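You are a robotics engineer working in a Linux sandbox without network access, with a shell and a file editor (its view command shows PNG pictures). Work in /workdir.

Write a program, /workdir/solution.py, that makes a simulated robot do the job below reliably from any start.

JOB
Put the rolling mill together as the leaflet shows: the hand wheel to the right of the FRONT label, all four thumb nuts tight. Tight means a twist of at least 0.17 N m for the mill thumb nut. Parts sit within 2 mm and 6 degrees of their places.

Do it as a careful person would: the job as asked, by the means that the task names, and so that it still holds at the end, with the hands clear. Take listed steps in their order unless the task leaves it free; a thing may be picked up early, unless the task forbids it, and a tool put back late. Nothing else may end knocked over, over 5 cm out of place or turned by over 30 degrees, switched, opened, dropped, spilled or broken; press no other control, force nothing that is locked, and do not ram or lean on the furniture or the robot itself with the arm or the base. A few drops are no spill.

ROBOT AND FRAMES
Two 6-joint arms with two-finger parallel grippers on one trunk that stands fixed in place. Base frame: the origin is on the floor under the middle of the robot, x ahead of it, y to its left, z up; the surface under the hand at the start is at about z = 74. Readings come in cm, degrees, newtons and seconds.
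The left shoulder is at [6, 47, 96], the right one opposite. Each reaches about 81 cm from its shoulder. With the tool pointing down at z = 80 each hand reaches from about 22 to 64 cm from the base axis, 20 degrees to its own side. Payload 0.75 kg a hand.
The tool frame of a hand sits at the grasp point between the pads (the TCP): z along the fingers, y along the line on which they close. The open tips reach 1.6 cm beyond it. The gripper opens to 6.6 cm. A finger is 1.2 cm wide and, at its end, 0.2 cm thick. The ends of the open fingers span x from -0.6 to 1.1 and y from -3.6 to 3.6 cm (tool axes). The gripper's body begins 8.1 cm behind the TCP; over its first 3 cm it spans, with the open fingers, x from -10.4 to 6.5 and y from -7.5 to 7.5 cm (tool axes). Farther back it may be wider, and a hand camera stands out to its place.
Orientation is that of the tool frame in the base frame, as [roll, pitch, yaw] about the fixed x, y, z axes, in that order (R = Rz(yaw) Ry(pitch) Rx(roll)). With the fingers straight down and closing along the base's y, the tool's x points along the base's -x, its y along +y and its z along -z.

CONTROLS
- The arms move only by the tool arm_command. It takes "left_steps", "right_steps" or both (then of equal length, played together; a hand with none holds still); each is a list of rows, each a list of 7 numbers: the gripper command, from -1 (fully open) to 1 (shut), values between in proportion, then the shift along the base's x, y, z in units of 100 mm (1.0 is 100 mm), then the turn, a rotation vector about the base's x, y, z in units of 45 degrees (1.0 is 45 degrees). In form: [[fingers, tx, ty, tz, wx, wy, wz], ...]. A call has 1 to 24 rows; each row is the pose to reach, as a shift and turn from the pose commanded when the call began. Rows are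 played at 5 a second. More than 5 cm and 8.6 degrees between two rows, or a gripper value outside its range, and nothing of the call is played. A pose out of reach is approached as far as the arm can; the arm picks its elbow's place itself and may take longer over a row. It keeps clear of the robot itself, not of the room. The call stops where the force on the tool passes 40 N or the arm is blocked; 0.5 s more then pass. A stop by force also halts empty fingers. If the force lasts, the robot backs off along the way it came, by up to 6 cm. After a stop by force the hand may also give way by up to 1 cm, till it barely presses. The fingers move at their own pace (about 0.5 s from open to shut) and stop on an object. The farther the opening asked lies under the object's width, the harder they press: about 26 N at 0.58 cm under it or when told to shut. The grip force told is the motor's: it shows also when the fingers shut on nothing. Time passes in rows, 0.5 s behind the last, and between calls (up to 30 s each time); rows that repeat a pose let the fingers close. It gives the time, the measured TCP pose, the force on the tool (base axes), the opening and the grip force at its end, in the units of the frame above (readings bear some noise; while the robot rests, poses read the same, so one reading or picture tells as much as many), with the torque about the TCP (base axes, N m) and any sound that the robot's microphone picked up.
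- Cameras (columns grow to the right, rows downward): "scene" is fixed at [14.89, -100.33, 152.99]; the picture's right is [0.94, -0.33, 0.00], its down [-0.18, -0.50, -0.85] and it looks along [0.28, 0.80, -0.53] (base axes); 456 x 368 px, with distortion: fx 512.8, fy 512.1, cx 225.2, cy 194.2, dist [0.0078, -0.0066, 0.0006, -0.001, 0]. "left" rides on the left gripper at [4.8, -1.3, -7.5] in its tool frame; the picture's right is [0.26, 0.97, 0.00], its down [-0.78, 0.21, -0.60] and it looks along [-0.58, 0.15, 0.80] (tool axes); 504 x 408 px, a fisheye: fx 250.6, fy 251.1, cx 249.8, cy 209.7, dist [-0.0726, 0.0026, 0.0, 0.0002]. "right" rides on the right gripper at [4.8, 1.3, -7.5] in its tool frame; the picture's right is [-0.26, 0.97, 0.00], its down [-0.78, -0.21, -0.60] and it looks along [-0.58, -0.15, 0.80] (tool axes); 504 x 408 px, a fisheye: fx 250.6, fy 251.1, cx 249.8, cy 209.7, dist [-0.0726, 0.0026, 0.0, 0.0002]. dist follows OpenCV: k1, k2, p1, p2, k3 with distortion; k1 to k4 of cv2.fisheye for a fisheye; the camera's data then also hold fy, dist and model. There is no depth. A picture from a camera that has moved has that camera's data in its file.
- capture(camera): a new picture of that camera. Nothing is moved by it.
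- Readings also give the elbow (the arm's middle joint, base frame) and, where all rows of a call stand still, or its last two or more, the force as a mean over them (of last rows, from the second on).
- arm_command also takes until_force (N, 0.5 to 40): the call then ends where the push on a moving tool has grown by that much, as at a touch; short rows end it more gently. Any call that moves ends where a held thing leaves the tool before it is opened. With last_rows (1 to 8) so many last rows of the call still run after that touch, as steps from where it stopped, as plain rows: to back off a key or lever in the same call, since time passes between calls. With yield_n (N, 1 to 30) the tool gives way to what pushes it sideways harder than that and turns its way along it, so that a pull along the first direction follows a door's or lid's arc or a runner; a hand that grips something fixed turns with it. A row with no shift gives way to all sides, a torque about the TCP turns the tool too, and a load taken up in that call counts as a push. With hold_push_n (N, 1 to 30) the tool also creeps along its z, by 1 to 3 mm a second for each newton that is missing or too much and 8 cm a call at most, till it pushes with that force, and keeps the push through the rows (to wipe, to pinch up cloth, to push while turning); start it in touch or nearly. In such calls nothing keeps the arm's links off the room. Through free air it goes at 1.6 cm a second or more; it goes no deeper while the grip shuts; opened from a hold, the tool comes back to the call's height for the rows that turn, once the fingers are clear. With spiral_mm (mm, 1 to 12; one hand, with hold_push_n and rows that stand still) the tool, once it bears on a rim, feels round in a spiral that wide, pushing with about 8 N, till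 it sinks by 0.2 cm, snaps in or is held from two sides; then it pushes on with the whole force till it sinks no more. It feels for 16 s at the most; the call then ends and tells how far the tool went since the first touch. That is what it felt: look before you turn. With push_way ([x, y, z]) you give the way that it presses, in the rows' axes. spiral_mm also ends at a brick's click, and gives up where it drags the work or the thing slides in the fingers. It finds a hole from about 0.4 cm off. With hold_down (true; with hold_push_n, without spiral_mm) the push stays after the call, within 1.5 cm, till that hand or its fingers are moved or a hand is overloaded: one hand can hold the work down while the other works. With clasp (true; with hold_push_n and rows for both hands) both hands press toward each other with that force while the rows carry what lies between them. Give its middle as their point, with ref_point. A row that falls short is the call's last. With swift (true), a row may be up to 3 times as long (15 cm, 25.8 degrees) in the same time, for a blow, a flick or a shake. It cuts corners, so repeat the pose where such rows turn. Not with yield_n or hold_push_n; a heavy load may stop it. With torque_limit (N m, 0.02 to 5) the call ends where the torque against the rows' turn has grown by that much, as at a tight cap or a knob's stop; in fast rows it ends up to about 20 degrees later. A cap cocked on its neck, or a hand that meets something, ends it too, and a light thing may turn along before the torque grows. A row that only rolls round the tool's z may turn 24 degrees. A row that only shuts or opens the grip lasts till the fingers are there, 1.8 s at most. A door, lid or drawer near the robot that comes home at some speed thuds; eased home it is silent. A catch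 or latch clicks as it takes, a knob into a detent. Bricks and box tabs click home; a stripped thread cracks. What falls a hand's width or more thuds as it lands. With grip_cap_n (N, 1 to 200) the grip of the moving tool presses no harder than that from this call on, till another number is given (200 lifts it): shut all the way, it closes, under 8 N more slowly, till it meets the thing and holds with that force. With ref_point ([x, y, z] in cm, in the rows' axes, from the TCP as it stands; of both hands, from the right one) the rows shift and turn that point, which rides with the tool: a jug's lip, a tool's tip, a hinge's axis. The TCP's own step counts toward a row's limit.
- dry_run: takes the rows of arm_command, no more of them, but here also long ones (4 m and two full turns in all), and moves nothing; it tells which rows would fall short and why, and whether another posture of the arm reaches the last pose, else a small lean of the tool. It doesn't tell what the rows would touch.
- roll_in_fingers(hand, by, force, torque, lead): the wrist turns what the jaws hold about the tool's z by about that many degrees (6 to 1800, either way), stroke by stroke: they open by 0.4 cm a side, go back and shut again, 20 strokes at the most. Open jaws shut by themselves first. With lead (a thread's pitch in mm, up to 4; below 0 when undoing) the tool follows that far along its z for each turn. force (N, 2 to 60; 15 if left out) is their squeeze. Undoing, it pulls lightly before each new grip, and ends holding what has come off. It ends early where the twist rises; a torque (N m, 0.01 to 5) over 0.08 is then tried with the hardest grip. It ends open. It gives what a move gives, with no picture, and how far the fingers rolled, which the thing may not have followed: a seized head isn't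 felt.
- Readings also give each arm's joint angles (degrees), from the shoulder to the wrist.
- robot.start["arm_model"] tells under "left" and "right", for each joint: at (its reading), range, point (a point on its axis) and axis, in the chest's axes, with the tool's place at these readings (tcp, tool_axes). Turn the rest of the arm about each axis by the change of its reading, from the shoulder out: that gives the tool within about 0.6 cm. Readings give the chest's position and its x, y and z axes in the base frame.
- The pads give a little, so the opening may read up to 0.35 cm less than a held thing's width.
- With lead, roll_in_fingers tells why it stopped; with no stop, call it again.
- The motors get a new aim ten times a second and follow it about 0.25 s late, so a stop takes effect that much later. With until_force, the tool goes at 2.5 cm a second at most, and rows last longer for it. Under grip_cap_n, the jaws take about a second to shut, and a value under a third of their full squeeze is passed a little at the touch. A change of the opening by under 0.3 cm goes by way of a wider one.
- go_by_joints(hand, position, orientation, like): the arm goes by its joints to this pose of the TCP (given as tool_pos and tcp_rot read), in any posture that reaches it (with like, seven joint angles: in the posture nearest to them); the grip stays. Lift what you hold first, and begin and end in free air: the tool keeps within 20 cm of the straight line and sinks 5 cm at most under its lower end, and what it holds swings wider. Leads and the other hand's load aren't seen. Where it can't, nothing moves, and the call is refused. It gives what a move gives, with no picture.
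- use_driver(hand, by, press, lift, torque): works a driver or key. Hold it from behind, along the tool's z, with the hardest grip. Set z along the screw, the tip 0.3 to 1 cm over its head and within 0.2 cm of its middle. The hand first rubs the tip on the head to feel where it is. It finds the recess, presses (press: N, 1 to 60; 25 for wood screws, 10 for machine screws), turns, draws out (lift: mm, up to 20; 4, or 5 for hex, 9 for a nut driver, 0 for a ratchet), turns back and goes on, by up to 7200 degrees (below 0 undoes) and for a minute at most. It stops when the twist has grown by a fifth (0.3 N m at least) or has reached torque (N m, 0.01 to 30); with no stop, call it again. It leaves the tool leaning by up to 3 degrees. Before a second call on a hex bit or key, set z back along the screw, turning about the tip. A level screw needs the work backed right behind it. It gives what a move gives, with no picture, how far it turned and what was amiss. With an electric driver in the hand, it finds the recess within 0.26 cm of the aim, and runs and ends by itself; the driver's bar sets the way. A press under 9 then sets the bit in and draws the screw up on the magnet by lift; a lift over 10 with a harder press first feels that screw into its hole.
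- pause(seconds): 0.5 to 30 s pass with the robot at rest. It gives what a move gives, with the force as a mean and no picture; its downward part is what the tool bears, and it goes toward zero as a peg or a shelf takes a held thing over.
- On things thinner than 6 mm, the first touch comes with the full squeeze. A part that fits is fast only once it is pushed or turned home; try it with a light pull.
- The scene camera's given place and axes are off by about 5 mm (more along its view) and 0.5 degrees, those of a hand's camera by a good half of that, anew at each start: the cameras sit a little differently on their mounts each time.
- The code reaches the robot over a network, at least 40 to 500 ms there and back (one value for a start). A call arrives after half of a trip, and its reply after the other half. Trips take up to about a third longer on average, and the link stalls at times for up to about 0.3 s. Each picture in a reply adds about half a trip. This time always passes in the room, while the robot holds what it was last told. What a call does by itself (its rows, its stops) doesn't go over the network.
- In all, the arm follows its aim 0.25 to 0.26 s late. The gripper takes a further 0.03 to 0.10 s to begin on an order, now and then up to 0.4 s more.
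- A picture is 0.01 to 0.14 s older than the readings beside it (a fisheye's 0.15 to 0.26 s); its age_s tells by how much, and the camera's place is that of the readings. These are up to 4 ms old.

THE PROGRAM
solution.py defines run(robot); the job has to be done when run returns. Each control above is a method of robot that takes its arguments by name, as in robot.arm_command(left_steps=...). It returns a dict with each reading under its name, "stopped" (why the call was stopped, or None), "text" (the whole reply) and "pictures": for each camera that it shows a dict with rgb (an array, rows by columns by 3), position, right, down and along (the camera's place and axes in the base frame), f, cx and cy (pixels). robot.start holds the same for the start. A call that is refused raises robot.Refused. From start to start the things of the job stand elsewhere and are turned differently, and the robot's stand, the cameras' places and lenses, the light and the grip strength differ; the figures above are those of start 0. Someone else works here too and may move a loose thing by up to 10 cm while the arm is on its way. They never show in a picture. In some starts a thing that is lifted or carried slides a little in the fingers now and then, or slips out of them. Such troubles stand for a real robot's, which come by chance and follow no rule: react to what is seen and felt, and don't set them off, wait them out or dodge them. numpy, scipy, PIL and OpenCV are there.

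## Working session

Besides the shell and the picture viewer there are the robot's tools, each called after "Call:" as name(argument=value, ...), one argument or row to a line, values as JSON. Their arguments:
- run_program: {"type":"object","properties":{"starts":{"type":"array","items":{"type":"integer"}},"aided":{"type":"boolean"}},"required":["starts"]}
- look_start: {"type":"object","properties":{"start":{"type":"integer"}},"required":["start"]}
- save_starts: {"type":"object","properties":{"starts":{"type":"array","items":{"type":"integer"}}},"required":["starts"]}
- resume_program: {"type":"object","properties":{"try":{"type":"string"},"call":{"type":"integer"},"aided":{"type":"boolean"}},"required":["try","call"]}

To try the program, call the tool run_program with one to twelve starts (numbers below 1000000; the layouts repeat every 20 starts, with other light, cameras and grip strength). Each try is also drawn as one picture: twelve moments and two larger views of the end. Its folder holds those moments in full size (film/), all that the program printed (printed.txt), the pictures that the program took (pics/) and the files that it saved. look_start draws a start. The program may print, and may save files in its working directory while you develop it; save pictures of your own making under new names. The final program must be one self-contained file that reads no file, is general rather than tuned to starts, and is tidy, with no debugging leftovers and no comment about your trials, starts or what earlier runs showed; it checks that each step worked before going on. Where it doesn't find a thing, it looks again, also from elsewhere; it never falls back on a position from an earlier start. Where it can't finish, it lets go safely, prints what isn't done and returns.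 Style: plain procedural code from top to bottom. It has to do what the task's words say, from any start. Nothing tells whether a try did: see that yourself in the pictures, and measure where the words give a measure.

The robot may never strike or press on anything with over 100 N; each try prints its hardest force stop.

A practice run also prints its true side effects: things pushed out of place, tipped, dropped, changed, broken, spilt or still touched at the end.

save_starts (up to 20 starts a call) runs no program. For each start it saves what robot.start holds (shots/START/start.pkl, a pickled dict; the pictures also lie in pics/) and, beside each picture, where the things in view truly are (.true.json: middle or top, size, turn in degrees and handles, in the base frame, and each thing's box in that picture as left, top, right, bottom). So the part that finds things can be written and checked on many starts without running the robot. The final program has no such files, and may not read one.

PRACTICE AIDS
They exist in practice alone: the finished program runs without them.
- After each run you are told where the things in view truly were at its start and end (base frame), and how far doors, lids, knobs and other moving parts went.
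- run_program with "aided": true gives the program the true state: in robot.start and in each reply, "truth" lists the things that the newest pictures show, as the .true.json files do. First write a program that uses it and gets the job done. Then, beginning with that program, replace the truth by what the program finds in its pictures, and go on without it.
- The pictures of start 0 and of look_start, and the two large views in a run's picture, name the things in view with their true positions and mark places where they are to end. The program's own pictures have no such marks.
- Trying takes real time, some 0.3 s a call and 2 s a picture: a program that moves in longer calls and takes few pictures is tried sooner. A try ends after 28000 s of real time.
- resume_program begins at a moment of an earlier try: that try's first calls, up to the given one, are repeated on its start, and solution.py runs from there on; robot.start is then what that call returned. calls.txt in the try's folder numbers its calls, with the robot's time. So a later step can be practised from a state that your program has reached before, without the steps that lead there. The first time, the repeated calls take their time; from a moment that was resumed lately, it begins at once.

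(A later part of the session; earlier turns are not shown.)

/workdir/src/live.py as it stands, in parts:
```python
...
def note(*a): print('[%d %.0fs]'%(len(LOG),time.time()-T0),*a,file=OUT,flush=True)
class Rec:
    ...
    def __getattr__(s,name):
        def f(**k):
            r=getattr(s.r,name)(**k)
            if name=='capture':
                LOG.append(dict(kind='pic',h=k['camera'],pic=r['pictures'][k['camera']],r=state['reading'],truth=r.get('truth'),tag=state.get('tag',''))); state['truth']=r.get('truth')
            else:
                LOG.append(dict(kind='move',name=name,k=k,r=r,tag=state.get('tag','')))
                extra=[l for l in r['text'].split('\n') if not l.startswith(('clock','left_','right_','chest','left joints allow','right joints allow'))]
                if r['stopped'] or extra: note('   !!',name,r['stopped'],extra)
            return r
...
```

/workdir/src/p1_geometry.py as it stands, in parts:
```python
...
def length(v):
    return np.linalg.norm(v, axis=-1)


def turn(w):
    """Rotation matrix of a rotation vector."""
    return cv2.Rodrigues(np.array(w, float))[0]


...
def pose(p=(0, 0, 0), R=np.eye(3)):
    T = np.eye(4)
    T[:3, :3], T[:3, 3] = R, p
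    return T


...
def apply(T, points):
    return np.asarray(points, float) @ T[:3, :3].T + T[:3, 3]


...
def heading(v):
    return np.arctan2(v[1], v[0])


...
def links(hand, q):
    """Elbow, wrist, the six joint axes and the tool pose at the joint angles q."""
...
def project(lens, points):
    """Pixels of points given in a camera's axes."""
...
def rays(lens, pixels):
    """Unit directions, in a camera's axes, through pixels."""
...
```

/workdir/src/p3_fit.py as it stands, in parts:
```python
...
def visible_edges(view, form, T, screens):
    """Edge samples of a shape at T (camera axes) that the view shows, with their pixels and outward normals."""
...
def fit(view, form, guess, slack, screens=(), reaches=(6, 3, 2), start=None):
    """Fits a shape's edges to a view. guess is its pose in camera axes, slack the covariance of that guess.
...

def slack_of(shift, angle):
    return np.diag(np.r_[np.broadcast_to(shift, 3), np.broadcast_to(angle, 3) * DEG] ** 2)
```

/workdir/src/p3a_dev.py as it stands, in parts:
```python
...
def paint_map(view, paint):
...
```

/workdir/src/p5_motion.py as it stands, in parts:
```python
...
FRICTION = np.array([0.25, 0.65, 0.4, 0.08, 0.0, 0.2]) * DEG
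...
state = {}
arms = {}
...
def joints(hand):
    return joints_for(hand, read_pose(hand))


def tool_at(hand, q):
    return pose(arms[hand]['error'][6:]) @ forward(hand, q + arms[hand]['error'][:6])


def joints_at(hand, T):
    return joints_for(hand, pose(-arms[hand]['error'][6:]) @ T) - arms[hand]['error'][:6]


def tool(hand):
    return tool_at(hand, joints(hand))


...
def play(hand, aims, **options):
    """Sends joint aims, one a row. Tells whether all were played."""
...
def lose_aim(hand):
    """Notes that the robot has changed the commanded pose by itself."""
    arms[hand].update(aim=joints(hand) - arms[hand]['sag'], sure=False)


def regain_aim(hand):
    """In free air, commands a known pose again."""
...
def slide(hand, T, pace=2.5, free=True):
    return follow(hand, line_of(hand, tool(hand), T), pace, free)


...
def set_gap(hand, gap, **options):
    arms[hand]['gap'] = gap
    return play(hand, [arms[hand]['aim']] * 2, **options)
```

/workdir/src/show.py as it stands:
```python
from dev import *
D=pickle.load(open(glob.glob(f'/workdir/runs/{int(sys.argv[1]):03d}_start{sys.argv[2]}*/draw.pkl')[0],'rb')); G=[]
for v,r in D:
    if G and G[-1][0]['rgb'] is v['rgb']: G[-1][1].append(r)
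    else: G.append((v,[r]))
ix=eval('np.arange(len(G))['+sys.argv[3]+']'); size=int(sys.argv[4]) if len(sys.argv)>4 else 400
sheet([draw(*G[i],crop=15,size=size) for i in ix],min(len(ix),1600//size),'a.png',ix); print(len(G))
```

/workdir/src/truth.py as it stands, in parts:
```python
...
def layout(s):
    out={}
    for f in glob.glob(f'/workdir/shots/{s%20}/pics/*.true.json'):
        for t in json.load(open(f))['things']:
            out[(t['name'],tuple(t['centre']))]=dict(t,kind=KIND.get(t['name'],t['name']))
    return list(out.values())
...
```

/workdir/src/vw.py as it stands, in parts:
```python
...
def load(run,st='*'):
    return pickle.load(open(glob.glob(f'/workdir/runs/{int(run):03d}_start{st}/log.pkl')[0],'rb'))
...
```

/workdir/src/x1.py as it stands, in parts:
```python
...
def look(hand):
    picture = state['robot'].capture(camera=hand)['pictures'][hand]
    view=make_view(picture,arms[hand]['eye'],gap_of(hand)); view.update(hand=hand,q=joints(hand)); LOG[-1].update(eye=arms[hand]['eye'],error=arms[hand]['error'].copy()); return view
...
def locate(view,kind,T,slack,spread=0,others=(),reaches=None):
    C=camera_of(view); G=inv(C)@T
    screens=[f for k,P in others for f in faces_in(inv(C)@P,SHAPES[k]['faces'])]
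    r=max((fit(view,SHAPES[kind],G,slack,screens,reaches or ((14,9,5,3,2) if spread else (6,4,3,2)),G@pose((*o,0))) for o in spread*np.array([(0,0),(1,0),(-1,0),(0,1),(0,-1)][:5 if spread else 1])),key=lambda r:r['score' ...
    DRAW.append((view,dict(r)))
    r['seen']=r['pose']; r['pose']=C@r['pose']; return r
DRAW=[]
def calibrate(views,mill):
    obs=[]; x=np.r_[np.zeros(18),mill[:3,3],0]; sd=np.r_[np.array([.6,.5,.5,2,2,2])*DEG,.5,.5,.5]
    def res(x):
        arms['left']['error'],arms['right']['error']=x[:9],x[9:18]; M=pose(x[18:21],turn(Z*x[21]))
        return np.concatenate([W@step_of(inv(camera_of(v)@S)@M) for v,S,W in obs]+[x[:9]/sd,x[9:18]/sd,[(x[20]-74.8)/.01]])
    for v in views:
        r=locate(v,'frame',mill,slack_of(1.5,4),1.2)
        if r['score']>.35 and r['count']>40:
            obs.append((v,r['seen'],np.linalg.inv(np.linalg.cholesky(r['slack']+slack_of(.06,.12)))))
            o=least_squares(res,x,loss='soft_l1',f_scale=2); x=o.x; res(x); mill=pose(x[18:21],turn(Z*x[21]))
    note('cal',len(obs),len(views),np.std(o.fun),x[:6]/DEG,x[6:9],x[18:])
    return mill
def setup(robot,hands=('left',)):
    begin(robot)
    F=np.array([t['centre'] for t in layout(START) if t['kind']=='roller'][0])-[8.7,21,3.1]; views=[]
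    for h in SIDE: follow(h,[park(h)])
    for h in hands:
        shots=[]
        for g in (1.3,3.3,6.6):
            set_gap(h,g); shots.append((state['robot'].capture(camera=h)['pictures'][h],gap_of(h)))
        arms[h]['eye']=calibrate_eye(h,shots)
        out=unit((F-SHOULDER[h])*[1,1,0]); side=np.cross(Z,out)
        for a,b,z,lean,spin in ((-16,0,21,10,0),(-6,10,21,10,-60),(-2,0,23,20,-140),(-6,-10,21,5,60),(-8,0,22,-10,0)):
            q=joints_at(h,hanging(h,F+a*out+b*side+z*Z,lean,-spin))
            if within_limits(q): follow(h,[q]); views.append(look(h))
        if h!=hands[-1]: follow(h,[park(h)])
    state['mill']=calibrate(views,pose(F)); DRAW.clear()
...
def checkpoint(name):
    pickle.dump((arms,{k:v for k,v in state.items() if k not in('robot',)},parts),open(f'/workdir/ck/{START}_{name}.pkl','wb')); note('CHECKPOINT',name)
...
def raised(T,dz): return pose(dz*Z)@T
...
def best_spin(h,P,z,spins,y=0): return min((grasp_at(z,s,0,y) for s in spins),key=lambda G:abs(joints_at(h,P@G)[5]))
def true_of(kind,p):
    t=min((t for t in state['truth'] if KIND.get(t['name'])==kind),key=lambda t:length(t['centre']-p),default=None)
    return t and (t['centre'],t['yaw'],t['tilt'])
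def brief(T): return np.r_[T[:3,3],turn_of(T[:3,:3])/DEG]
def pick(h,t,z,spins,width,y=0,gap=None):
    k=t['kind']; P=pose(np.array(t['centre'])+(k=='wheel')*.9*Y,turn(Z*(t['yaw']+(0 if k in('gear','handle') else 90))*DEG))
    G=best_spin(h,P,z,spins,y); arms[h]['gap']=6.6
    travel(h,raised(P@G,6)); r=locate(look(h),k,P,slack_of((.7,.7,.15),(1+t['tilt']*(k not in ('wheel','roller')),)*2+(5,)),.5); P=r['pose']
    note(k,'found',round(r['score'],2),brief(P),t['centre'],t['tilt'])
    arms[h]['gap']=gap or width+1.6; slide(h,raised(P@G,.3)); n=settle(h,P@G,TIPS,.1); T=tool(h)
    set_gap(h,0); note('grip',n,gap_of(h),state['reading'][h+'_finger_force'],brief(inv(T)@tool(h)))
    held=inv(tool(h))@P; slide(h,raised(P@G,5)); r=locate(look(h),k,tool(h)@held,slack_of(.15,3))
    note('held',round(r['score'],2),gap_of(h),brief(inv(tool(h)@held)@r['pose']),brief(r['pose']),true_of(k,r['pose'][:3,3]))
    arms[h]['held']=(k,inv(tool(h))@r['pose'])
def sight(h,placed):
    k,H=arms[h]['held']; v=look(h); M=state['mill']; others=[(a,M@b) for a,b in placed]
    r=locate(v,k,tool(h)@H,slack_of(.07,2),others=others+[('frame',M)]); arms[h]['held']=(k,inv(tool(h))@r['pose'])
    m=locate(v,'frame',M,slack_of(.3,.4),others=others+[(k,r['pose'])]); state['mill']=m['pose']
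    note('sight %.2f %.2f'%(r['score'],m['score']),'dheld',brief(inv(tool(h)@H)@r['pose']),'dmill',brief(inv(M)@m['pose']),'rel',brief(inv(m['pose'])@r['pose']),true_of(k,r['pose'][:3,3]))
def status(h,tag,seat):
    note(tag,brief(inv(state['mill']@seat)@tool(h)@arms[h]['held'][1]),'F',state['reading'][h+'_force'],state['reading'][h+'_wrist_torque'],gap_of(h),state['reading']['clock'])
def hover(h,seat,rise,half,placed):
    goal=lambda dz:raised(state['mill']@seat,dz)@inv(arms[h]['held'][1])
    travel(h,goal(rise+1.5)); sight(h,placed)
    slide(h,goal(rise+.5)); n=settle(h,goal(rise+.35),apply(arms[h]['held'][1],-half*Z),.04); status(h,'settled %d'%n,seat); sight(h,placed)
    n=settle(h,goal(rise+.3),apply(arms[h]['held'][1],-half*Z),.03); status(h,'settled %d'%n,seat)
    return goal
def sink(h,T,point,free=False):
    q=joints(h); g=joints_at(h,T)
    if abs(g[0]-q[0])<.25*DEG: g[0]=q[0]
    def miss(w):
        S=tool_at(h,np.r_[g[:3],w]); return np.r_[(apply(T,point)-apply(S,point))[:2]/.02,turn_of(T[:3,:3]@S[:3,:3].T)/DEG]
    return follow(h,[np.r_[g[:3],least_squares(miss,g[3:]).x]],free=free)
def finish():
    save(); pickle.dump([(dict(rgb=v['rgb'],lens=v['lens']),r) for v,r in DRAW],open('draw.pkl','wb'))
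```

```bash
cd /workdir/src && sed -i "s/'chest','left joints allow'/'chest','stops so far','stopped','left joints allow'/; s/name,r\['stopped'\],extra/name,(r['stopped'] or '')[:110],extra/" live.py; sed -n '3,28p' ../runs/012_start59/out.txt | tr -s ' ' | sed 's/dheld.*rel/rel/' | cut -c1-170; python -c "
from dev import *
for st in (39,59):
  L=load(12,st)
  for i,e in enumerate(L):
    if e.get('name')=='roll_in_fingers' or (i+2<len(L) and L[i+2].get('name')=='roll_in_fingers' and e['kind']=='move'): print(st,i,e['r']['left_joint angles'],e['r']['left_finger_force'],[l for l in e['r']['text'].split('\n') if 'allow' in l])
"; python show.py 12 19 "[0,1,3,4,7,9,10,15]"
```

```text
[22 32s] nut found 0.09 [34.46 23.96 75.48 -0.01 -0.05 0.05] [35.0, 24.0, 75.5] 0
[34 50s] grip 11 1.37 32.7 [-0.02 -0.01 -0. 0.1 -0.1 -0.1 ]
[36 52s] held 0.13 1.37 [ 0.02 -0.05 0.11 1.09 1.85 0. ] [35.78 25.83 80.41 0.39 2.29 5. ] ([36.7, 26.7, 80.9], -18.0, 92)
[38 56s] sight 0.17 0.57 rel [-4.52 3.88 14.67 0.46 1.37 0.87] ([44.4, 22.1, 90.1], -22.0, 93)
[42 60s] settled 4 [0.01 0.03 2.53 0.05 0.02 0.19] F [5.4, -6.0, -1.3] [0.1, 0.05, 0.03] 1.37 52.8
[43 61s] sight 0.20 0.53 rel [-4.35 4.23 13.7 0.33 0.86 0.3 ] ([44.6, 22.4, 89.2], -23.0, 93)
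[55 72s] settled 0 [0.01 0.01 2.54 0.07 0.42 0.03] F [6.1, -4.7, -2.0] [-0.06, 0.05, 0.02] 1.37 63.0
[56 73s] sink 2.3 [ 0.07 -0.04 2.53 -0.17 0.21 0.05] F [8.8, -6.7, -1.8] [0.1, 0.05, 0.01] 1.37 63.9
[57 74s] sink 2.1 [ 0. -0.11 2.32 -0.43 0.14 0.17] F [1.8, -1.9, 2.4] [0.05, 0.08, 0.07] 1.37 64.8
[58 75s] sink 1.9 [ 0.01 -0.1 2.08 -0.43 0.13 -0.01] F [-0.4, -0.6, 2.7] [0.03, 0.06, 0.02] 1.37 65.6
[59 76s] sink 1.7 [ 0.08 -0.09 1.98 -0.34 0.08 0.01] F [1.6, -1.8, 3.1] [0.04, 0.09, 0.05] 1.37 66.5
[60 77s] sight 0.21 0.50 rel [-4.19 4.13 13.19 -0.11 0.99 -0. ] ([44.7, 22.4, 88.6], -24.0, 93)
[61 102s] !! roll_in_fingers the grip shut on nothing ['fingers rolled: 36.0', 'strokes: 1', 'stopped: the grip shut on nothing']
[61 102s] rolled [-0.08 -0.25 1.72 -1.89 0.85 24. ] F [-0.5, -0.6, 1.6] [0.05, 0.04, 0.0] 0.0 91.5
[62 103s] sight 0.01 0.59 rel [-4.33 3.97 12.94 -1.89 1.12 24.06] ([38.9, 16.3, 75.5], -91.0, 180)
[63 105s] !! roll_in_fingers the jaws are shut, and hold nothing ['fingers rolled: 0.0', 'strokes: 0', 'stopped: the jaws are shut, and hold nothing']
[63 105s] rolled [-0.04 -0.22 1.71 -1.89 1.12 24.07] F [0.0, -0.3, 2.3] [0.08, 0.06, 0.0] 0.0 93.8
[64 106s] sight 0.01 0.58 rel [-4.33 3.98 12.92 -1.81 1.35 24.12] ([38.9, 16.3, 75.5], -91.0, 180)
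[65 111s] !! roll_in_fingers the jaws are shut, and hold nothing ['fingers rolled: 0.0', 'strokes: 0', 'stopped: the jaws are shut, and hold nothing']
[65 111s] rolled [-0.04 -0.23 1.71 -1.81 1.35 24.12] F [0.4, 0.3, 1.5] [0.1, 0.08, -0.01] 0.0 96.2
[66 112s] sight 0.01 0.57 rel [-4.33 3.97 12.92 -1.7 1.64 24.11] ([38.9, 16.3, 75.5], -91.0, 180)
[71 118s] nut found 0.09 [ 36.25 19.98 75.5 -0.24 -0.11 157.27] [36.2, 19.9, 75.5] 0
[74 123s] !! arm_command stopped in row 2 (left hand): the force on the tool passed its limit at 43 N (the readings are from after the stop); the commanded pose is now th
[75 125s] !! arm_command None ['stops so far: 1, the hardest at 43 N']
[76 127s] !! arm_command None ['stops so far: 1, the hardest at 43 N']
[77 128s] !! arm_command stopped in row 2 (left hand): the force on the tool passed its limit at 42 N (the readings are from after the stop); the commanded pose is now th
39 49 [33.7, 24.7, 0.0, 88.5, -2.1, 64.1, 1.7] 33.1 ["left joints allow a turn about the tool's z of: [170.0, -170.0]"]
39 51 [34.2, 24.4, 0.0, 89.6, -3.2, 63.5, -175.3] 12.8 []
39 53 [34.5, 24.4, 0.0, 89.7, -3.9, 63.7, -175.2] 16.1 []
39 55 [34.3, 24.4, 0.0, 89.6, -3.7, 62.8, -175.2] 15.9 []
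39 99 [42.4, 36.3, 0.0, 72.4, -5.0, 65.8, 12.0] 26.0 ["left joints allow a turn about the tool's z of: [180.0, -160.0]"]
39 101 [42.4, 36.3, 0.0, 72.4, -4.9, 65.9, 11.1] 25.9 []
39 103 [42.4, 36.4, 0.0, 72.4, -4.9, 66.0, 11.1] 25.8 []
39 105 [42.3, 36.4, 0.0, 72.3, -4.9, 66.0, 11.1] 26.2 []
59 58 [34.6, 23.1, 0.0, 90.4, -4.9, 61.3, 1.8] 33.0 ["left joints allow a turn about the tool's z of: [170.0, -170.0]"]
59 60 [35.1, 23.1, 0.0, 91.0, -5.7, 60.4, 26.7] 5.3 []
59 62 [35.1, 23.1, 0.0, 91.0, -5.7, 60.4, 26.7] 5.1 []
59 64 [35.1, 23.1, 0.0, 91.0, -5.7, 60.4, 26.7] 4.6 []
59 97 [42.1, 34.0, 0.0, 69.6, -3.4, 73.2, 9.2] 24.9 ["left joints allow a turn about the tool's z of: [180.0, -160.0]"]
59 99 [42.0, 34.0, 0.0, 69.7, -3.4, 73.1, 9.2] 25.0 []
59 101 [42.0, 34.0, 0.0, 69.7, -3.3, 73.1, 9.2] 26.1 []
59 103 [42.0, 34.0, 0.0, 69.8, -3.3, 73.1, 9.2] 25.8 []
18
```

View /workdir/v/a.png

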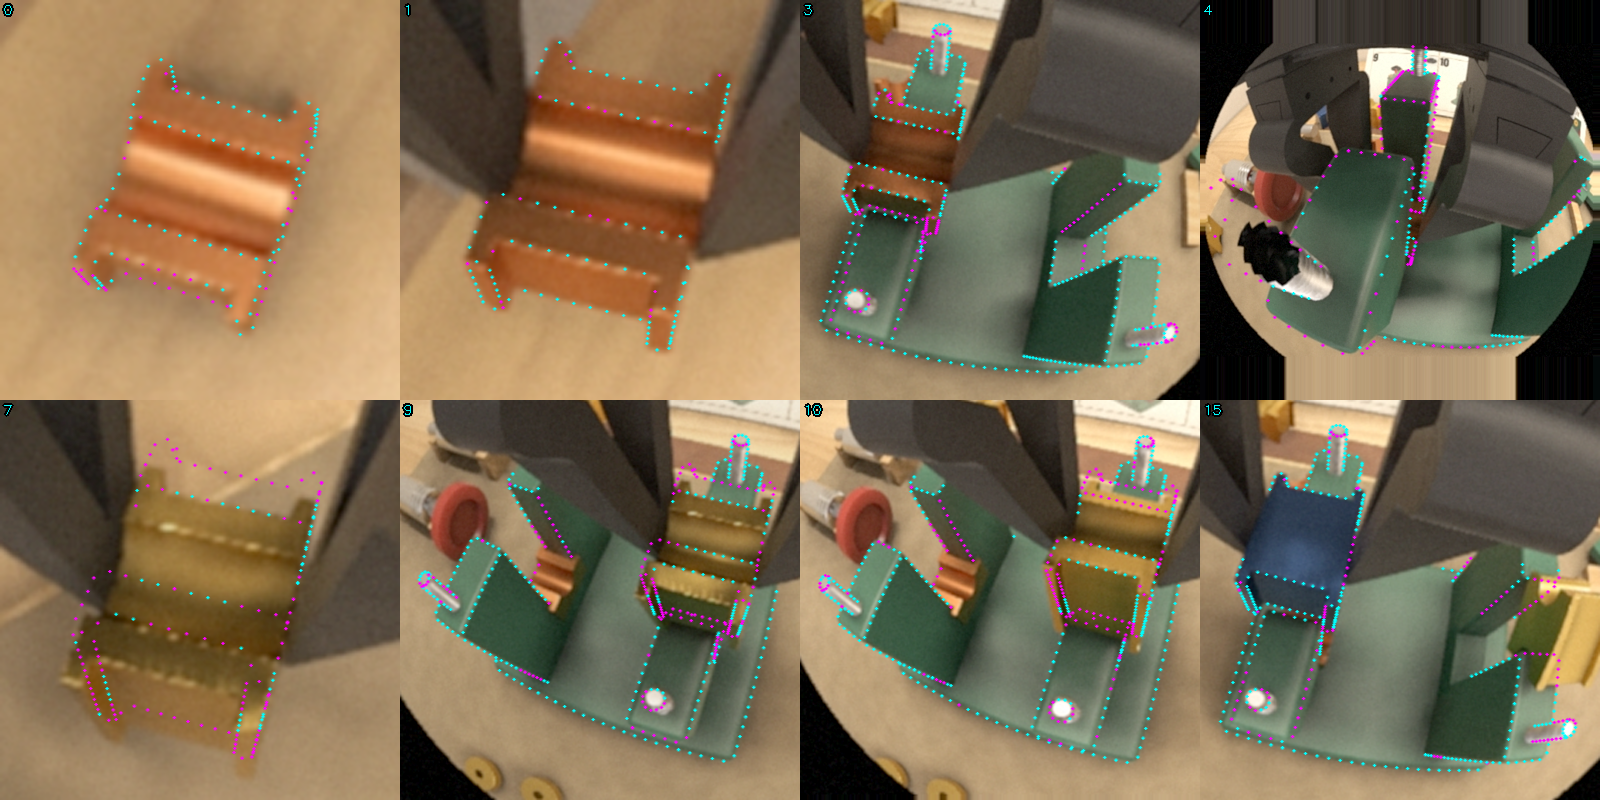

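```bash
cd /workdir/src
python - <<'E'
s=open('p3_fit.py').read()
s=s.replace('''def slack_of(''','''def edge_maps(view):
    """How much of an edge the picture has at each pixel, for eight directions."""
    if 'maps' not in view:
        slopes = [np.sum((view['gx'] * np.float32(np.cos(a)) + view['gy'] * np.float32(np.sin(a))) ** 2, 2)
                  for a in np.arange(8) * np.pi / 8]
        view['maps'] = np.array([s / (s + 4 * view['floor'] ** 2 + 3 * slopes[k - 4]) for k, s in enumerate(slopes)])
    return view['maps']


def match(view, form, T, radius, screens=()):
    """Slides a shape's outline over the picture by up to radius. Returns the best match and the pose there."""
    edges = visible_edges(view, form, T, view['fingers'] + list(screens))
    if len(edges['points']) < 8:
        return 0.0, T
    reach = int(min(view['lens']['f'] * radius / length(T[:3, 3]), 50)) + 1

    def patch(image, middle):
        return cv2.getRectSubPix(image, (2 * reach + 1,) * 2, middle)

    total, stride = 0, len(edges['points']) // 150 + 1
    for pixel, normal, paint, rim, weight in zip(*(edges[k][::stride] for k in ('pixels', 'normals', 'paint', 'rim', 'weight'))):
        strength = patch(edge_maps(view)[round(heading(normal) * 8 / np.pi) % 8], pixel)
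        if paint < STEEL:
            inside, outside = (patch(paint_map(view, paint), pixel + s * normal) for s in (-1.5, 2))
            strength *= 0.15 + 0.85 * (inside * (1 - 0.8 * outside) if rim else np.maximum(inside, outside))
        total += float(weight * stride) * strength
    _, best, _, where = cv2.minMaxLoc(total)
    sight = rays(view['lens'], project(view['lens'], T[:3, 3]) + where - reach)
    return best / (edges['weight'].sum() + 3), pose(sight * length(T[:3, 3]), T[:3, :3])


def slack_of(''')
open('p3_fit.py','w').write(s)
s=open('p5_motion.py').read()
s=s.replace("arms[hand].update(aim=joints(hand) - arms[hand]['sag'], sure=False)","arms[hand].update(aim=joints(hand), sure=False)")
s+='''

def wrist_rates(hand, q, point):
    """The steps of the joints that shift a point on the tool along x and y and turn it about z, by the wrist alone."""
    _, wrist, axes, T = links(hand, q)
    rates = np.c_[np.cross(axes[3:], apply(T, point) - wrist)[:, :2], axes[3:, 2]]
    return np.vstack([np.zeros((3, 3)), np.linalg.inv(rates.T)])
'''
open('p5_motion.py','w').write(s)
s=open('x1.py').read()
a=s.index("    r=max((fit(view"); b=s.index("    DRAW.append")
s=s[:a]+"    r=fit(view,SHAPES[kind],G,slack,screens,reaches or ((12,7,4,3,2) if spread>1.1 and kind=='frame' else (6,4,3,2)),match(view,SHAPES[kind],G,2*spread,screens)[1] if spread else G)\n"+s[b:]
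s=s.replace("+(5,)),.5); P=r['pose']","+(5,)),.9); P=r['pose']").replace("slack_of(.15,3))\n","slack_of(.15,3),.25)\n").replace("np.array([.6,.5,.5,2,2,2])*DEG,.5,.5,.5]","np.array([1,.5,.5,2,2,2])*DEG,.7,.7,.5]").replace("f_scale=2)","f_scale=2,x_scale=np.r_[sd,sd,1,1,1,.02])")
s=s.replace("def pick(h,t,z,spins,width,y=0,gap=None):","def pick(h,t,z,spins,width,y=0,gap=None,dx=0):").replace("G=best_spin(h,P,z,spins,y);","G=best_spin(h,P,z,spins,y)@pose(dx*X); P=pose((state['mill'][:3,3]-state.get('F',(49,18,74.8)))*[.6,.6,0])@P;").replace("; views=[]","; views=[]; state['F']=F")
s=s.replace("""'dheld',brief(inv(tool(h)@H)@r['pose']),'dmill',brief(inv(M)@m['pose']),""","")
s+='''
def feel(h,point,radius,turns=3,twist=1.5):
    J=wrist_rates(h,joints(h),point); a=np.linspace(0,turns*2*np.pi,24)[1:]; r=radius*(.25+.75*a/a[-1])
    play(h,list(arms[h]['aim']+np.c_[r*np.cos(a),r*np.sin(a),twist*DEG*np.sin(1.4*a)]@J.T)+[arms[h]['aim']])
def depth(h,seat): return (inv(state['mill']@seat)@tool(h)@arms[h]['held'][1])[2,3]
'''
open('x1.py','w').write(s)
E
cat > ../solution.py <<'E'
exec(open('/workdir/src/live.py').read())
def run(robot):
  try:
    setup(robot); checkpoint('cal'); h='left'; L=layout(START); placed=[]
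    if START==19:
      for k,c,y,z,half,gz in (('double',42.3,-4.2,4.85,1.55,-.3),):
        pick(h,[t for t in L if t['centre'][0]==c][0],gz,(0,np.pi),2.5)
        seat=min((pose((0,y,z),turn(Z*s)) for s in (0,np.pi)),key=lambda S:abs(joints_at(h,raised(state['mill']@S,8)@inv(arms[h]['held'][1]))[5]))
        rise=10.5+half-z
        for o in ((0,0),(.15,0),(0,.15),(-.15,0),(0,-.15),(.15,.15),(-.15,.15)):
          goal=hover(h,pose((*o,0))@seat,rise,half,placed); pt=apply(arms[h]['held'][1],-half*Z); out=[]
          for d in (0,-.3,-.55): sink(h,goal(rise+d),pt); out+=[depth(h,seat)-rise,state['reading'][h+'_force'][2]]
          for rad in (.2,.35):
            if depth(h,seat)<rise-.45: break
            feel(h,pt,rad); out+=[depth(h,seat)-rise,state['reading'][h+'_force'][2]]
          sink(h,goal(rise-.9),pt); out+=[depth(h,seat)-rise,state['reading'][h+'_force'][2]]
          note('TRY',o,np.array(out)); sight(h,placed)
    else:
      for t,stud in zip([t for t in L if t['kind']=='nut'][:1],STUDS[::-1] if START==39 else STUDS[1:]):
        pick(h,t,.05,np.arange(12)*30*DEG,2.4,dx=.12)
        seat=min((pose((*stud,11.2),turn(Z*s)) for s in np.arange(36)*10*DEG),key=lambda S:abs(joints_at(h,raised(state['mill']@S,3)@inv(arms[h]['held'][1]))[5]))
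        rise=2.2; goal=hover(h,seat,rise,.7,placed); pt=apply(arms[h]['held'][1],-.7*Z)
        for d in (0,-.3,-.6): sink(h,goal(rise+d),pt); status(h,'sink %.1f'%(rise+d),seat)
        feel(h,pt,.2); status(h,'felt',seat); sight(h,placed); checkpoint('nut')
        A=arms[h]; s=SIDE[h]; H=A['held'][1]; z=rise-.75
        def at(q6,z):
            T=pose(apply(state['mill']@seat,z*Z),turn(Y*np.pi))@pose(-H[2,3]*Z); q=joints_at(h,T); q[5]=q6
            off=-tool_at(h,q)[:3,0]*H[0,3]
            return q+wrist_rates(h,q,H[:3,3])@[off[0],off[1],0]-A['sag']+FRICTION*A['way']*[1,1,1,0,0,0]
        for n in range(20):
            q6=A['aim'][5]; m=int(abs(s*165*DEG-q6)/(23*DEG))+1; A['gap']=0
            play(h,[at(q6,z)],grip_cap_n=12)
            ok=play(h,[at(a,z-.15*k/m) for k,a in enumerate(np.linspace(q6,s*165*DEG,m+1))][1:],swift=True,torque_limit=.25)
            status(h,'stroke %d %d'%(n,joints(h)[5]/DEG),seat); z=depth(h,seat); look(h); note(true_of('nut',(state['mill']@seat)[:3,3]))
            if not ok: break
            A['gap']=3.4; play(h,[at(A['aim'][5],z)])
            play(h,[at(a,z) for a in np.linspace(s*165*DEG,-s*165*DEG,16)][1:],swift=True)
        set_gap(h,4); slide(h,raised(tool(h),6),free=False); regain_aim(h)
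  finally: finish()
E
```

```text
(no output)
```

Call:
run_program(
  starts=[19,39],
  aided=true,
)

```text
start 19: the program ran to its end; ended at 221 s after 182 calls; force stops 0; side effects: mill middle is still touched; picture: runs/013_start19/film.png
truly, at the start (base frame, cm): bronze bearing block middle [58.4, 25.3, 75.6], turned 24.0 degrees; bronze bearing block middle [29.4, 52.8, 74.8], turned 13.0 degrees; hand wheel roller middle [50.4, 38.1, 77.9], turned -90.0 degrees; double bearing block middle [42.3, 41.9, 76.3], turned 130.0 degrees; double bearing block middle [65.7, 29.8, 75.5], turned 163.0 degrees; plain roller middle [57.7, 39.0, 77.9], turned -90.0 degrees; blue bearing cap middle [64.7, 36.8, 75.2], turned -41.0 degrees; blue bearing cap middle [36.7, 39.9, 76.0], turned -44.0 degrees; mill yoke middle [58.0, -5.0, 77.1], turned 37.0 degrees; adjusting gear middle [30.7, -13.2, 75.6], turned 50.0 degrees; adjusting gear middle [41.8, -3.1, 75.8], turned 76.0 degrees; gap handle middle [41.8, -15.6, 76.4], turned -175.0 degrees; mill thumb nut middle [35.0, 24.0, 75.5], turned -90.0 degrees; mill thumb nut middle [36.2, 19.9, 75.5], turned 67.0 degrees; mill thumb nut middle [34.2, 11.8, 75.5], turned -70.0 degrees; mill thumb nut middle [36.2, 3.0, 75.5], turned 131.0 degrees
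truly, at the end (base frame, cm): bronze bearing block middle [58.4, 25.3, 75.6], turned 24.0 degrees; bronze bearing block middle [29.4, 52.8, 74.8], turned 13.0 degrees; hand wheel roller middle [50.4, 38.1, 77.9], turned -90.0 degrees; double bearing block middle [49.0, 13.9, 86.3], turned 90.0 degrees; double bearing block middle [65.7, 29.8, 75.5], turned 163.0 degrees; plain roller middle [57.7, 39.0, 77.9], turned -90.0 degrees; blue bearing cap middle [64.7, 36.8, 75.2], turned -41.0 degrees; blue bearing cap middle [36.7, 39.9, 76.0], turned -44.0 degrees; mill yoke middle [58.0, -5.0, 77.1], turned 37.0 degrees; adjusting gear middle [30.7, -13.2, 75.6], turned 50.0 degrees; adjusting gear middle [41.8, -3.1, 75.8], turned 76.0 degrees; gap handle middle [41.8, -15.6, 76.4], turned -175.0 degrees; mill thumb nut middle [35.0, 24.0, 75.5], turned -90.0 degrees; mill thumb nut middle [36.2, 19.9, 75.5], turned 67.0 degrees; mill thumb nut middle [34.2, 11.8, 75.5], turned -70.0 degrees; mill thumb nut middle [36.2, 3.0, 75.5], turned 131.0 degrees

start 39: the program ran to its end; ended at 265 s after 145 calls; force stops 0; side effects: mill frame was pushed out of place; picture: runs/013_start39/film.png
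truly, at the start (base frame, cm): bronze bearing block middle [58.4, 25.3, 75.6], turned 24.0 degrees; bronze bearing block middle [29.4, 52.8, 74.8], turned 13.0 degrees; hand wheel roller middle [50.4, 38.1, 77.9], turned -90.0 degrees; double bearing block middle [42.3, 41.9, 76.3], turned 130.0 degrees; double bearing block middle [65.7, 29.8, 75.5], turned 163.0 degrees; plain roller middle [57.7, 39.0, 77.9], turned -90.0 degrees; blue bearing cap middle [64.7, 36.8, 75.2], turned -41.0 degrees; blue bearing cap middle [36.7, 39.9, 76.0], turned -44.0 degrees; mill yoke middle [58.0, -5.0, 77.1], turned 37.0 degrees; adjusting gear middle [30.7, -13.2, 75.6], turned 50.0 degrees; adjusting gear middle [41.8, -3.1, 75.8], turned 76.0 degrees; gap handle middle [41.8, -15.6, 76.4], turned -175.0 degrees; mill thumb nut middle [35.0, 24.0, 75.5], turned -90.0 degrees; mill thumb nut middle [36.2, 19.9, 75.5], turned 67.0 degrees; mill thumb nut middle [34.2, 11.8, 75.5], turned -70.0 degrees; mill thumb nut middle [36.2, 3.0, 75.5], turned 131.0 degrees
truly, at the end (base frame, cm): bronze bearing block middle [58.3, 25.3, 75.6], turned 24.0 degrees; bronze bearing block middle [29.4, 52.8, 74.8], turned 13.0 degrees; hand wheel roller middle [50.3, 38.1, 77.9], turned -90.0 degrees; double bearing block middle [42.2, 41.9, 76.3], turned 130.0 degrees; double bearing block middle [65.7, 29.8, 75.5], turned 163.0 degrees; plain roller middle [57.6, 39.0, 77.9], turned -90.0 degrees; blue bearing cap middle [64.7, 36.8, 75.2], turned -41.0 degrees; blue bearing cap middle [36.6, 39.9, 76.0], turned -44.0 degrees; mill yoke middle [58.1, -5.0, 77.1], turned 38.0 degrees; adjusting gear middle [30.7, -13.2, 75.5], turned 50.0 degrees; adjusting gear middle [41.8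, -3.1, 75.8], turned 76.0 degrees; mill thumb nut middle [45.0, 28.2, 86.9], turned 0.0 degrees; mill thumb nut middle [35.8, 14.7, 75.5], turned -56.0 degrees; mill thumb nut middle [34.2, 11.8, 75.5], turned -70.0 degrees; mill thumb nut middle [36.2, 3.0, 75.5], turned 131.0 degrees; mill frame middle [44.7, 22.2, 81.1], turned -138.0 degrees
```

```bash
cd /workdir/runs && cat 013_start19/out.txt | tr -s ' ' | grep -v settled; cat 013_start39/out.txt | tr -s ' ' | sed 's/^\[[0-9]* /[/'
```

```text
[20 25s] cal 5 5 0.7613536809750342 [ 0. -0.09 0.17 3.65 0.74 1.41] [-0. -0. -0.] [48.08 16.85 74.8 -0.02]
[20 25s] CHECKPOINT cal
[22 28s] double found 0.51 [ 41.81 40.94 76.15 0.37 0.03 -140.26] [42.3, 41.9, 76.3] 0
[25 32s] grip 2 2.42 26.1 [-0.03 0.05 0.04 -0. -0.11 -0.01]
[27 35s] held 0.42 2.42 [-0.04 -0.16 0.13 -0.38 -1.69 0.03] [ 41.78 40.83 81.29 -2.01 -0.25 -140.08] ([42.3, 41.8, 81.4], 131.0, 0)
[29 39s] sight 0.50 0.58 rel [ -0.09 -4.13 13.27 -3.12 -1.47 179.56] ([48.8, 13.8, 88.3], 90.0, 2)
[32 42s] sight 0.48 0.56 rel [ -0.06 -4.23 12.33 0.98 0.08 -179.88] ([48.8, 13.7, 87.3], 90.0, 1)
[44 61s] TRY (0, 0) [-0.12 1.9 -0.28 2.5 -0.3 2.5 -0.7 0.7 -0.84 1.5 ]
[45 62s] sight 0.46 0.60 rel [ 0.08 -4.15 11.22 -1.34 -0.46 179.42] ([49.0, 13.8, 86.1], 90.0, 1)
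[47 65s] sight 0.44 0.58 rel [ 0.28 -4.37 13.69 -0.77 -0.68 -179.28] ([49.1, 13.6, 88.6], 90.0, 2)
[61 76s] sight 0.46 0.59 rel [ 0.21 -4.2 12.41 -0.02 -0.08 179.85] ([49.1, 13.8, 87.4], 90.0, 1)
[75 105s] TRY (0.15, 0) [ 0.32 -0.2 0.21 0.5 -0.11 1.2 -0.44 -0.2 -0.52 1.3 -0.68 -0.2 ]
[76 106s] sight 0.47 0.59 rel [ 0.08 -4.15 11.38 -1.27 -1.11 179.7 ] ([49.0, 13.8, 86.4], 90.0, 1)
[78 109s] sight 0.49 0.59 rel [ 0.02 -4.13 14.01 -1.54 -1.48 -179.05] ([48.9, 13.8, 89.0], 90.0, 2)
[92 119s] sight 0.48 0.59 rel [ 0.05 -4. 12.45 0.26 -0.56 179.64] ([49.0, 13.8, 87.5], 89.0, 1)
[97 124s] TRY (0, 0.15) [-0.08 -1.5 -0.45 1.1 -0.52 -1.3 -0.82 3.1 ]
[98 125s] sight 0.48 0.60 rel [ 0.11 -4.08 11.27 0.75 -0.21 -179.9 ] ([49.0, 13.9, 86.2], 90.0, 1)
[100 128s] sight 0.46 0.58 rel [ -0.25 -4.17 13.29 -0.71 -0.29 -179.26] ([48.6, 13.8, 88.2], 90.0, 2)
[114 138s] sight 0.47 0.59 rel [ -0.15 -4.29 12.51 -0.62 -0.14 -179.95] ([48.7, 13.7, 87.5], 90.0, 1)
[125 163s] TRY (-0.15, 0) [ 0.16 1. 0.09 1.6 -0.07 1.9 -0.13 0.5 -0.13 6.4 -0.14 5.4 ]
[126 164s] sight 0.51 0.58 rel [ -0.24 -4.58 11.95 0.16 1.2 179.6 ] ([48.6, 13.4, 86.9], 89.0, 2)
[128 167s] sight 0.52 0.60 rel [ 0.37 -4.2 14.02 0.13 -0.25 -179.5 ] ([49.2, 13.7, 89.0], 90.0, 1)
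[132 170s] sight 0.52 0.59 rel [ -0.02 -4.36 12.31 -0.73 0.33 179.69] ([48.9, 13.6, 87.3], 90.0, 1)
[137 184s] TRY (0, -0.15) [ 0.09 -2.6 -0.04 2.1 -0.09 8.1 -0.83 0.5 -1.04 0.6 ]
[138 185s] sight 0.47 0.60 rel [ 0.07 -4.16 11. 0.64 0.4 -179.77] ([49.0, 13.8, 86.0], 90.0, 1)
[140 189s] sight 0.50 0.61 rel [ 0.12 -4.1 13.59 -1.47 -0.39 -179.12] ([49.0, 13.8, 88.6], 90.0, 2)
[154 200s] sight 0.50 0.58 rel [ 0.16 -4.08 12.46 0.2 -0.87 179.67] ([49.0, 13.8, 87.5], 89.0, 1)
[159 215s] TRY (0.15, 0.15) [-0.21 -2.7 -0.2 -1.9 -0.18 0.2 -0.47 0.1 -0.81 2.1 ]
[160 216s] sight 0.56 0.57 rel [ 0.18 -4.08 11.25 1.33 0.22 -179.87] ([49.0, 13.8, 86.2], 90.0, 1)
[162 220s] sight 0.53 0.59 rel [ -0.17 -4.12 13.75 -0.69 -0.85 -179.61] ([48.7, 13.8, 88.7], 90.0, 2)
[176 232s] sight 0.53 0.61 rel [ -0.16 -4.08 12.45 -0.14 0.15 179.96] ([48.7, 13.9, 87.4], 89.0, 1)
[181 245s] TRY (-0.15, 0.15) [ 0.24 0.5 0.03 3.4 -0.15 2.6 -0.64 2.1 -0.68 1. ]
[182 246s] sight 0.57 0.58 rel [ 0.12 -4.08 11.32 -1.15 0.32 179.93] ([49.0, 13.9, 86.3], 90.0, 1)
[25s] cal 5 5 1.6346910351711623 [-0. 0.03 0.6 3.61 0.19 1.33] [-0. 0. 0.3] [48.07 16.93 74.8 -0.02]
[25s] CHECKPOINT cal
[28s] nut found 0.56 [33.93 23.24 75.61 -0.43 -0.61 -1.58] [35.0, 24.0, 75.5] 0
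[30s] grip 2 2.27 33.0 [-0.16 -0.11 0.02 -0.1 -0.49 -0.12]
[33s] held 0.56 2.27 [ 0.05 -0.17 0.22 0.73 1.03 0. ] [34.05 23.1 80.8 0.2 0.18 -1.5 ] ([35.1, 23.8, 80.5], -90.0, 1)
[37s] sight 0.49 0.53 rel [-4.39 4.42 14.79 0.12 -0.35 -0. ] ([44.7, 22.4, 89.4], -90.0, 1)
[47s] settled 0 [-0.01 -0.09 2.79 -0.29 -0.1 0.04] F [9.7, -6.1, -2.0] [0.04, -0.05, -0.11] 2.27 50.0
[48s] sight 0.51 0.50 rel [-4.24 4.07 13.99 -0.31 -0.18 -0.15] ([44.8, 22.1, 88.6], -90.0, 1)
[49s] settled 2 [-0.03 0.01 2.37 -0.09 -0.06 0.19] F [1.3, -1.3, 3.2] [-0.01, 0.13, -0.06] 2.27 51.3
[50s] sink 2.2 [ 0.05 0.01 2.19 0.12 -0.09 -0.2 ] F [-6.1, 4.7, 1.0] [0.1, 0.06, 0.06] 2.27 52.1
[51s] sink 1.9 [ 0.01 -0.02 1.86 0.01 0.09 -0.18] F [0.5, -0.2, 4.0] [0.15, 0.08, -0.06] 2.27 52.9
[53s] sink 1.6 [-0.04 -0.01 1.65 0.08 0.17 -0.07] F [2.0, -1.8, 6.4] [0.13, 0.13, -0.05] 2.27 53.6
[63s] felt [-0.03 -0.01 1.63 0.14 0.06 0.54] F [-1.9, 1.0, 6.6] [-0.07, -0.04, 0.1] 2.27 59.0
[64s] sight 0.55 0.52 rel [-4.32 4.2 12.85 0.64 0.52 0.73] ([44.7, 22.2, 87.5], -90.0, 0)
[64s] CHECKPOINT nut
[70s] stroke 0 -164 [ 0.22 -0.05 1.56 0.82 -1.39 -165.99] F [-4.6, 2.2, 4.7] [-0.25, -0.08, 0.1] 2.3 62.7
[71s] ([44.7, 22.2, 87.4], 103.0, 0)
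[84s] stroke 1 -164 [ -0.08 0.03 1.15 -0.38 -0.2 -166.43] F [-0.7, 0.3, 2.3] [0.02, -0.1, 0.08] 2.25 73.1
[85s] ([44.7, 22.2, 87.4], 128.0, 0)
[96s] stroke 2 -164 [ -0.01 -0. 0.79 -0.24 -0.55 -166.08] F [-3.0, 0.9, 2.4] [-0.11, -0.08, 0.08] 2.24 82.8
[97s] ([44.7, 22.2, 87.3], 164.0, 0)
[109s] stroke 3 -164 [ -0.02 0.02 0.44 -0. -0.5 -166.64] F [-1.1, 0.5, 0.3] [-0.09, 0.0, 0.14] 2.24 93.1
[110s] ([44.7, 22.2, 87.2], -160.0, 0)
[120s] stroke 4 -164 [ -0.16 0.06 0.05 -0.29 -0. -166.33] F [-2.8, 1.2, 3.8] [-0.14, -0.09, 0.1] 2.04 103.0
[121s] ([44.7, 22.2, 87.1], -123.0, 0)
[133s] stroke 5 -164 [ -0.01 0.02 -0.28 0.01 -0.44 -166.28] F [0.8, -0.9, 3.6] [0.01, -0.1, 0.09] 1.98 113.5
[134s] ([44.7, 22.2, 87.0], -87.0, 0)
[142s] stroke 6 -164 [ 0.06 0.15 -0.65 -0.11 -0.36 -166.06] F [-0.9, 0.1, 1.7] [-0.03, -0.07, 0.07] 0.0 124.5
[143s] ([41.8, 24.1, 87.0], 176.0, 0)
[153s] stroke 7 -164 [ -0.1 0.26 -1.1 -0.29 -0.09 -166.12] F [-2.2, 0.3, 0.5] [-0.02, -0.02, 0.05] 0.0 135.7
[154s] ([41.0, 24.1, 86.9], 105.0, 0)
[161s] stroke 8 -164 [ -0.05 0.21 -1.48 -0.33 -0.21 -166.19] F [-0.7, 0.0, 1.7] [0.06, 0.0, 0.11] 0.0 146.6
[162s] ([40.7, 24.1, 86.9], 106.0, 0)
[170s] stroke 9 -164 [ -0. 0.16 -1.83 0.03 -0.52 -166.34] F [-1.1, 1.0, 1.7] [0.06, -0.05, 0.01] 0.0 157.8
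[171s] ([40.5, 24.0, 86.9], 107.0, 0)
[181s] stroke 10 -164 [ -0.06 0.24 -2.17 -0.17 -0.22 -166.03] F [-0.9, -0.8, 1.9] [-0.06, 0.02, 0.07] 0.0 169.1
[182s] ([40.2, 24.0, 86.9], 109.0, 0)
[193s] stroke 11 -164 [ -0.05 0.25 -2.52 -0.15 -0.22 -166.2 ] F [-2.5, 1.8, 1.7] [-0.08, -0.1, 0.12] 0.0 179.8
[194s] ([40.0, 24.0, 86.9], 110.0, 0)
[205s] stroke 12 -164 [ -0.05 0.22 -2.9 0. -0.27 -166.36] F [-1.2, 1.4, 2.4] [-0.08, -0.07, 0.09] 0.0 191.0
[206s] ([39.8, 24.0, 86.9], 111.0, 0)
[217s] stroke 13 -164 [ -0.07 0.16 -3.24 0.09 -0.44 -166.33] F [-2.2, 1.0, 2.1] [-0.01, -0.08, 0.03] 0.0 202.2
[218s] ([39.7, 24.0, 86.9], 111.0, 0)
[229s] stroke 14 -164 [ -0.04 0.29 -3.58 -0.17 -0.29 -166.01] F [-2.2, 2.1, 2.3] [0.01, 0.07, 0.09] 0.0 213.4
[230s] ([39.2, 23.9, 86.9], 114.0, 0)
[241s] stroke 15 -164 [ 0.01 0.33 -3.98 -0.13 -0.3 -166.38] F [-0.8, 1.0, 3.1] [-0.04, 0.04, 0.11] 0.0 224.2
[241s] ([39.1, 23.9, 86.9], 107.0, 0)
[259s] stroke 16 -164 [ -0.15 0.29 -4.36 -0.13 -0.25 -166.14] F [-2.4, 1.8, 1.1] [-0.08, 0.02, 0.07] 0.0 238.5
[260s] ([44.0, 16.0, 86.9], -143.0, 0)
[269s] stroke 17 -164 [ -0.14 0.16 -4.7 -0.11 -0.24 -166.32] F [-1.3, 0.6, 1.5] [-0.08, -0.02, 0.1] 0.0 249.0
[270s] ([40.3, 26.1, 86.9], 46.0, 0)
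[285s] !! arm_command stopped in row 6 (left hand): the torque grew by the amount asked; the commanded pose is now the measured one []
[285s] stroke 18 91 [-0.36 0.83 -4.84 2.5 1.04 89.6 ] F [-3.0, 1.5, 0.5] [-0.01, -0.07, -0.05] 0.74 260.7
[286s] ([45.0, 28.2, 86.9], 0.0, 0)
```

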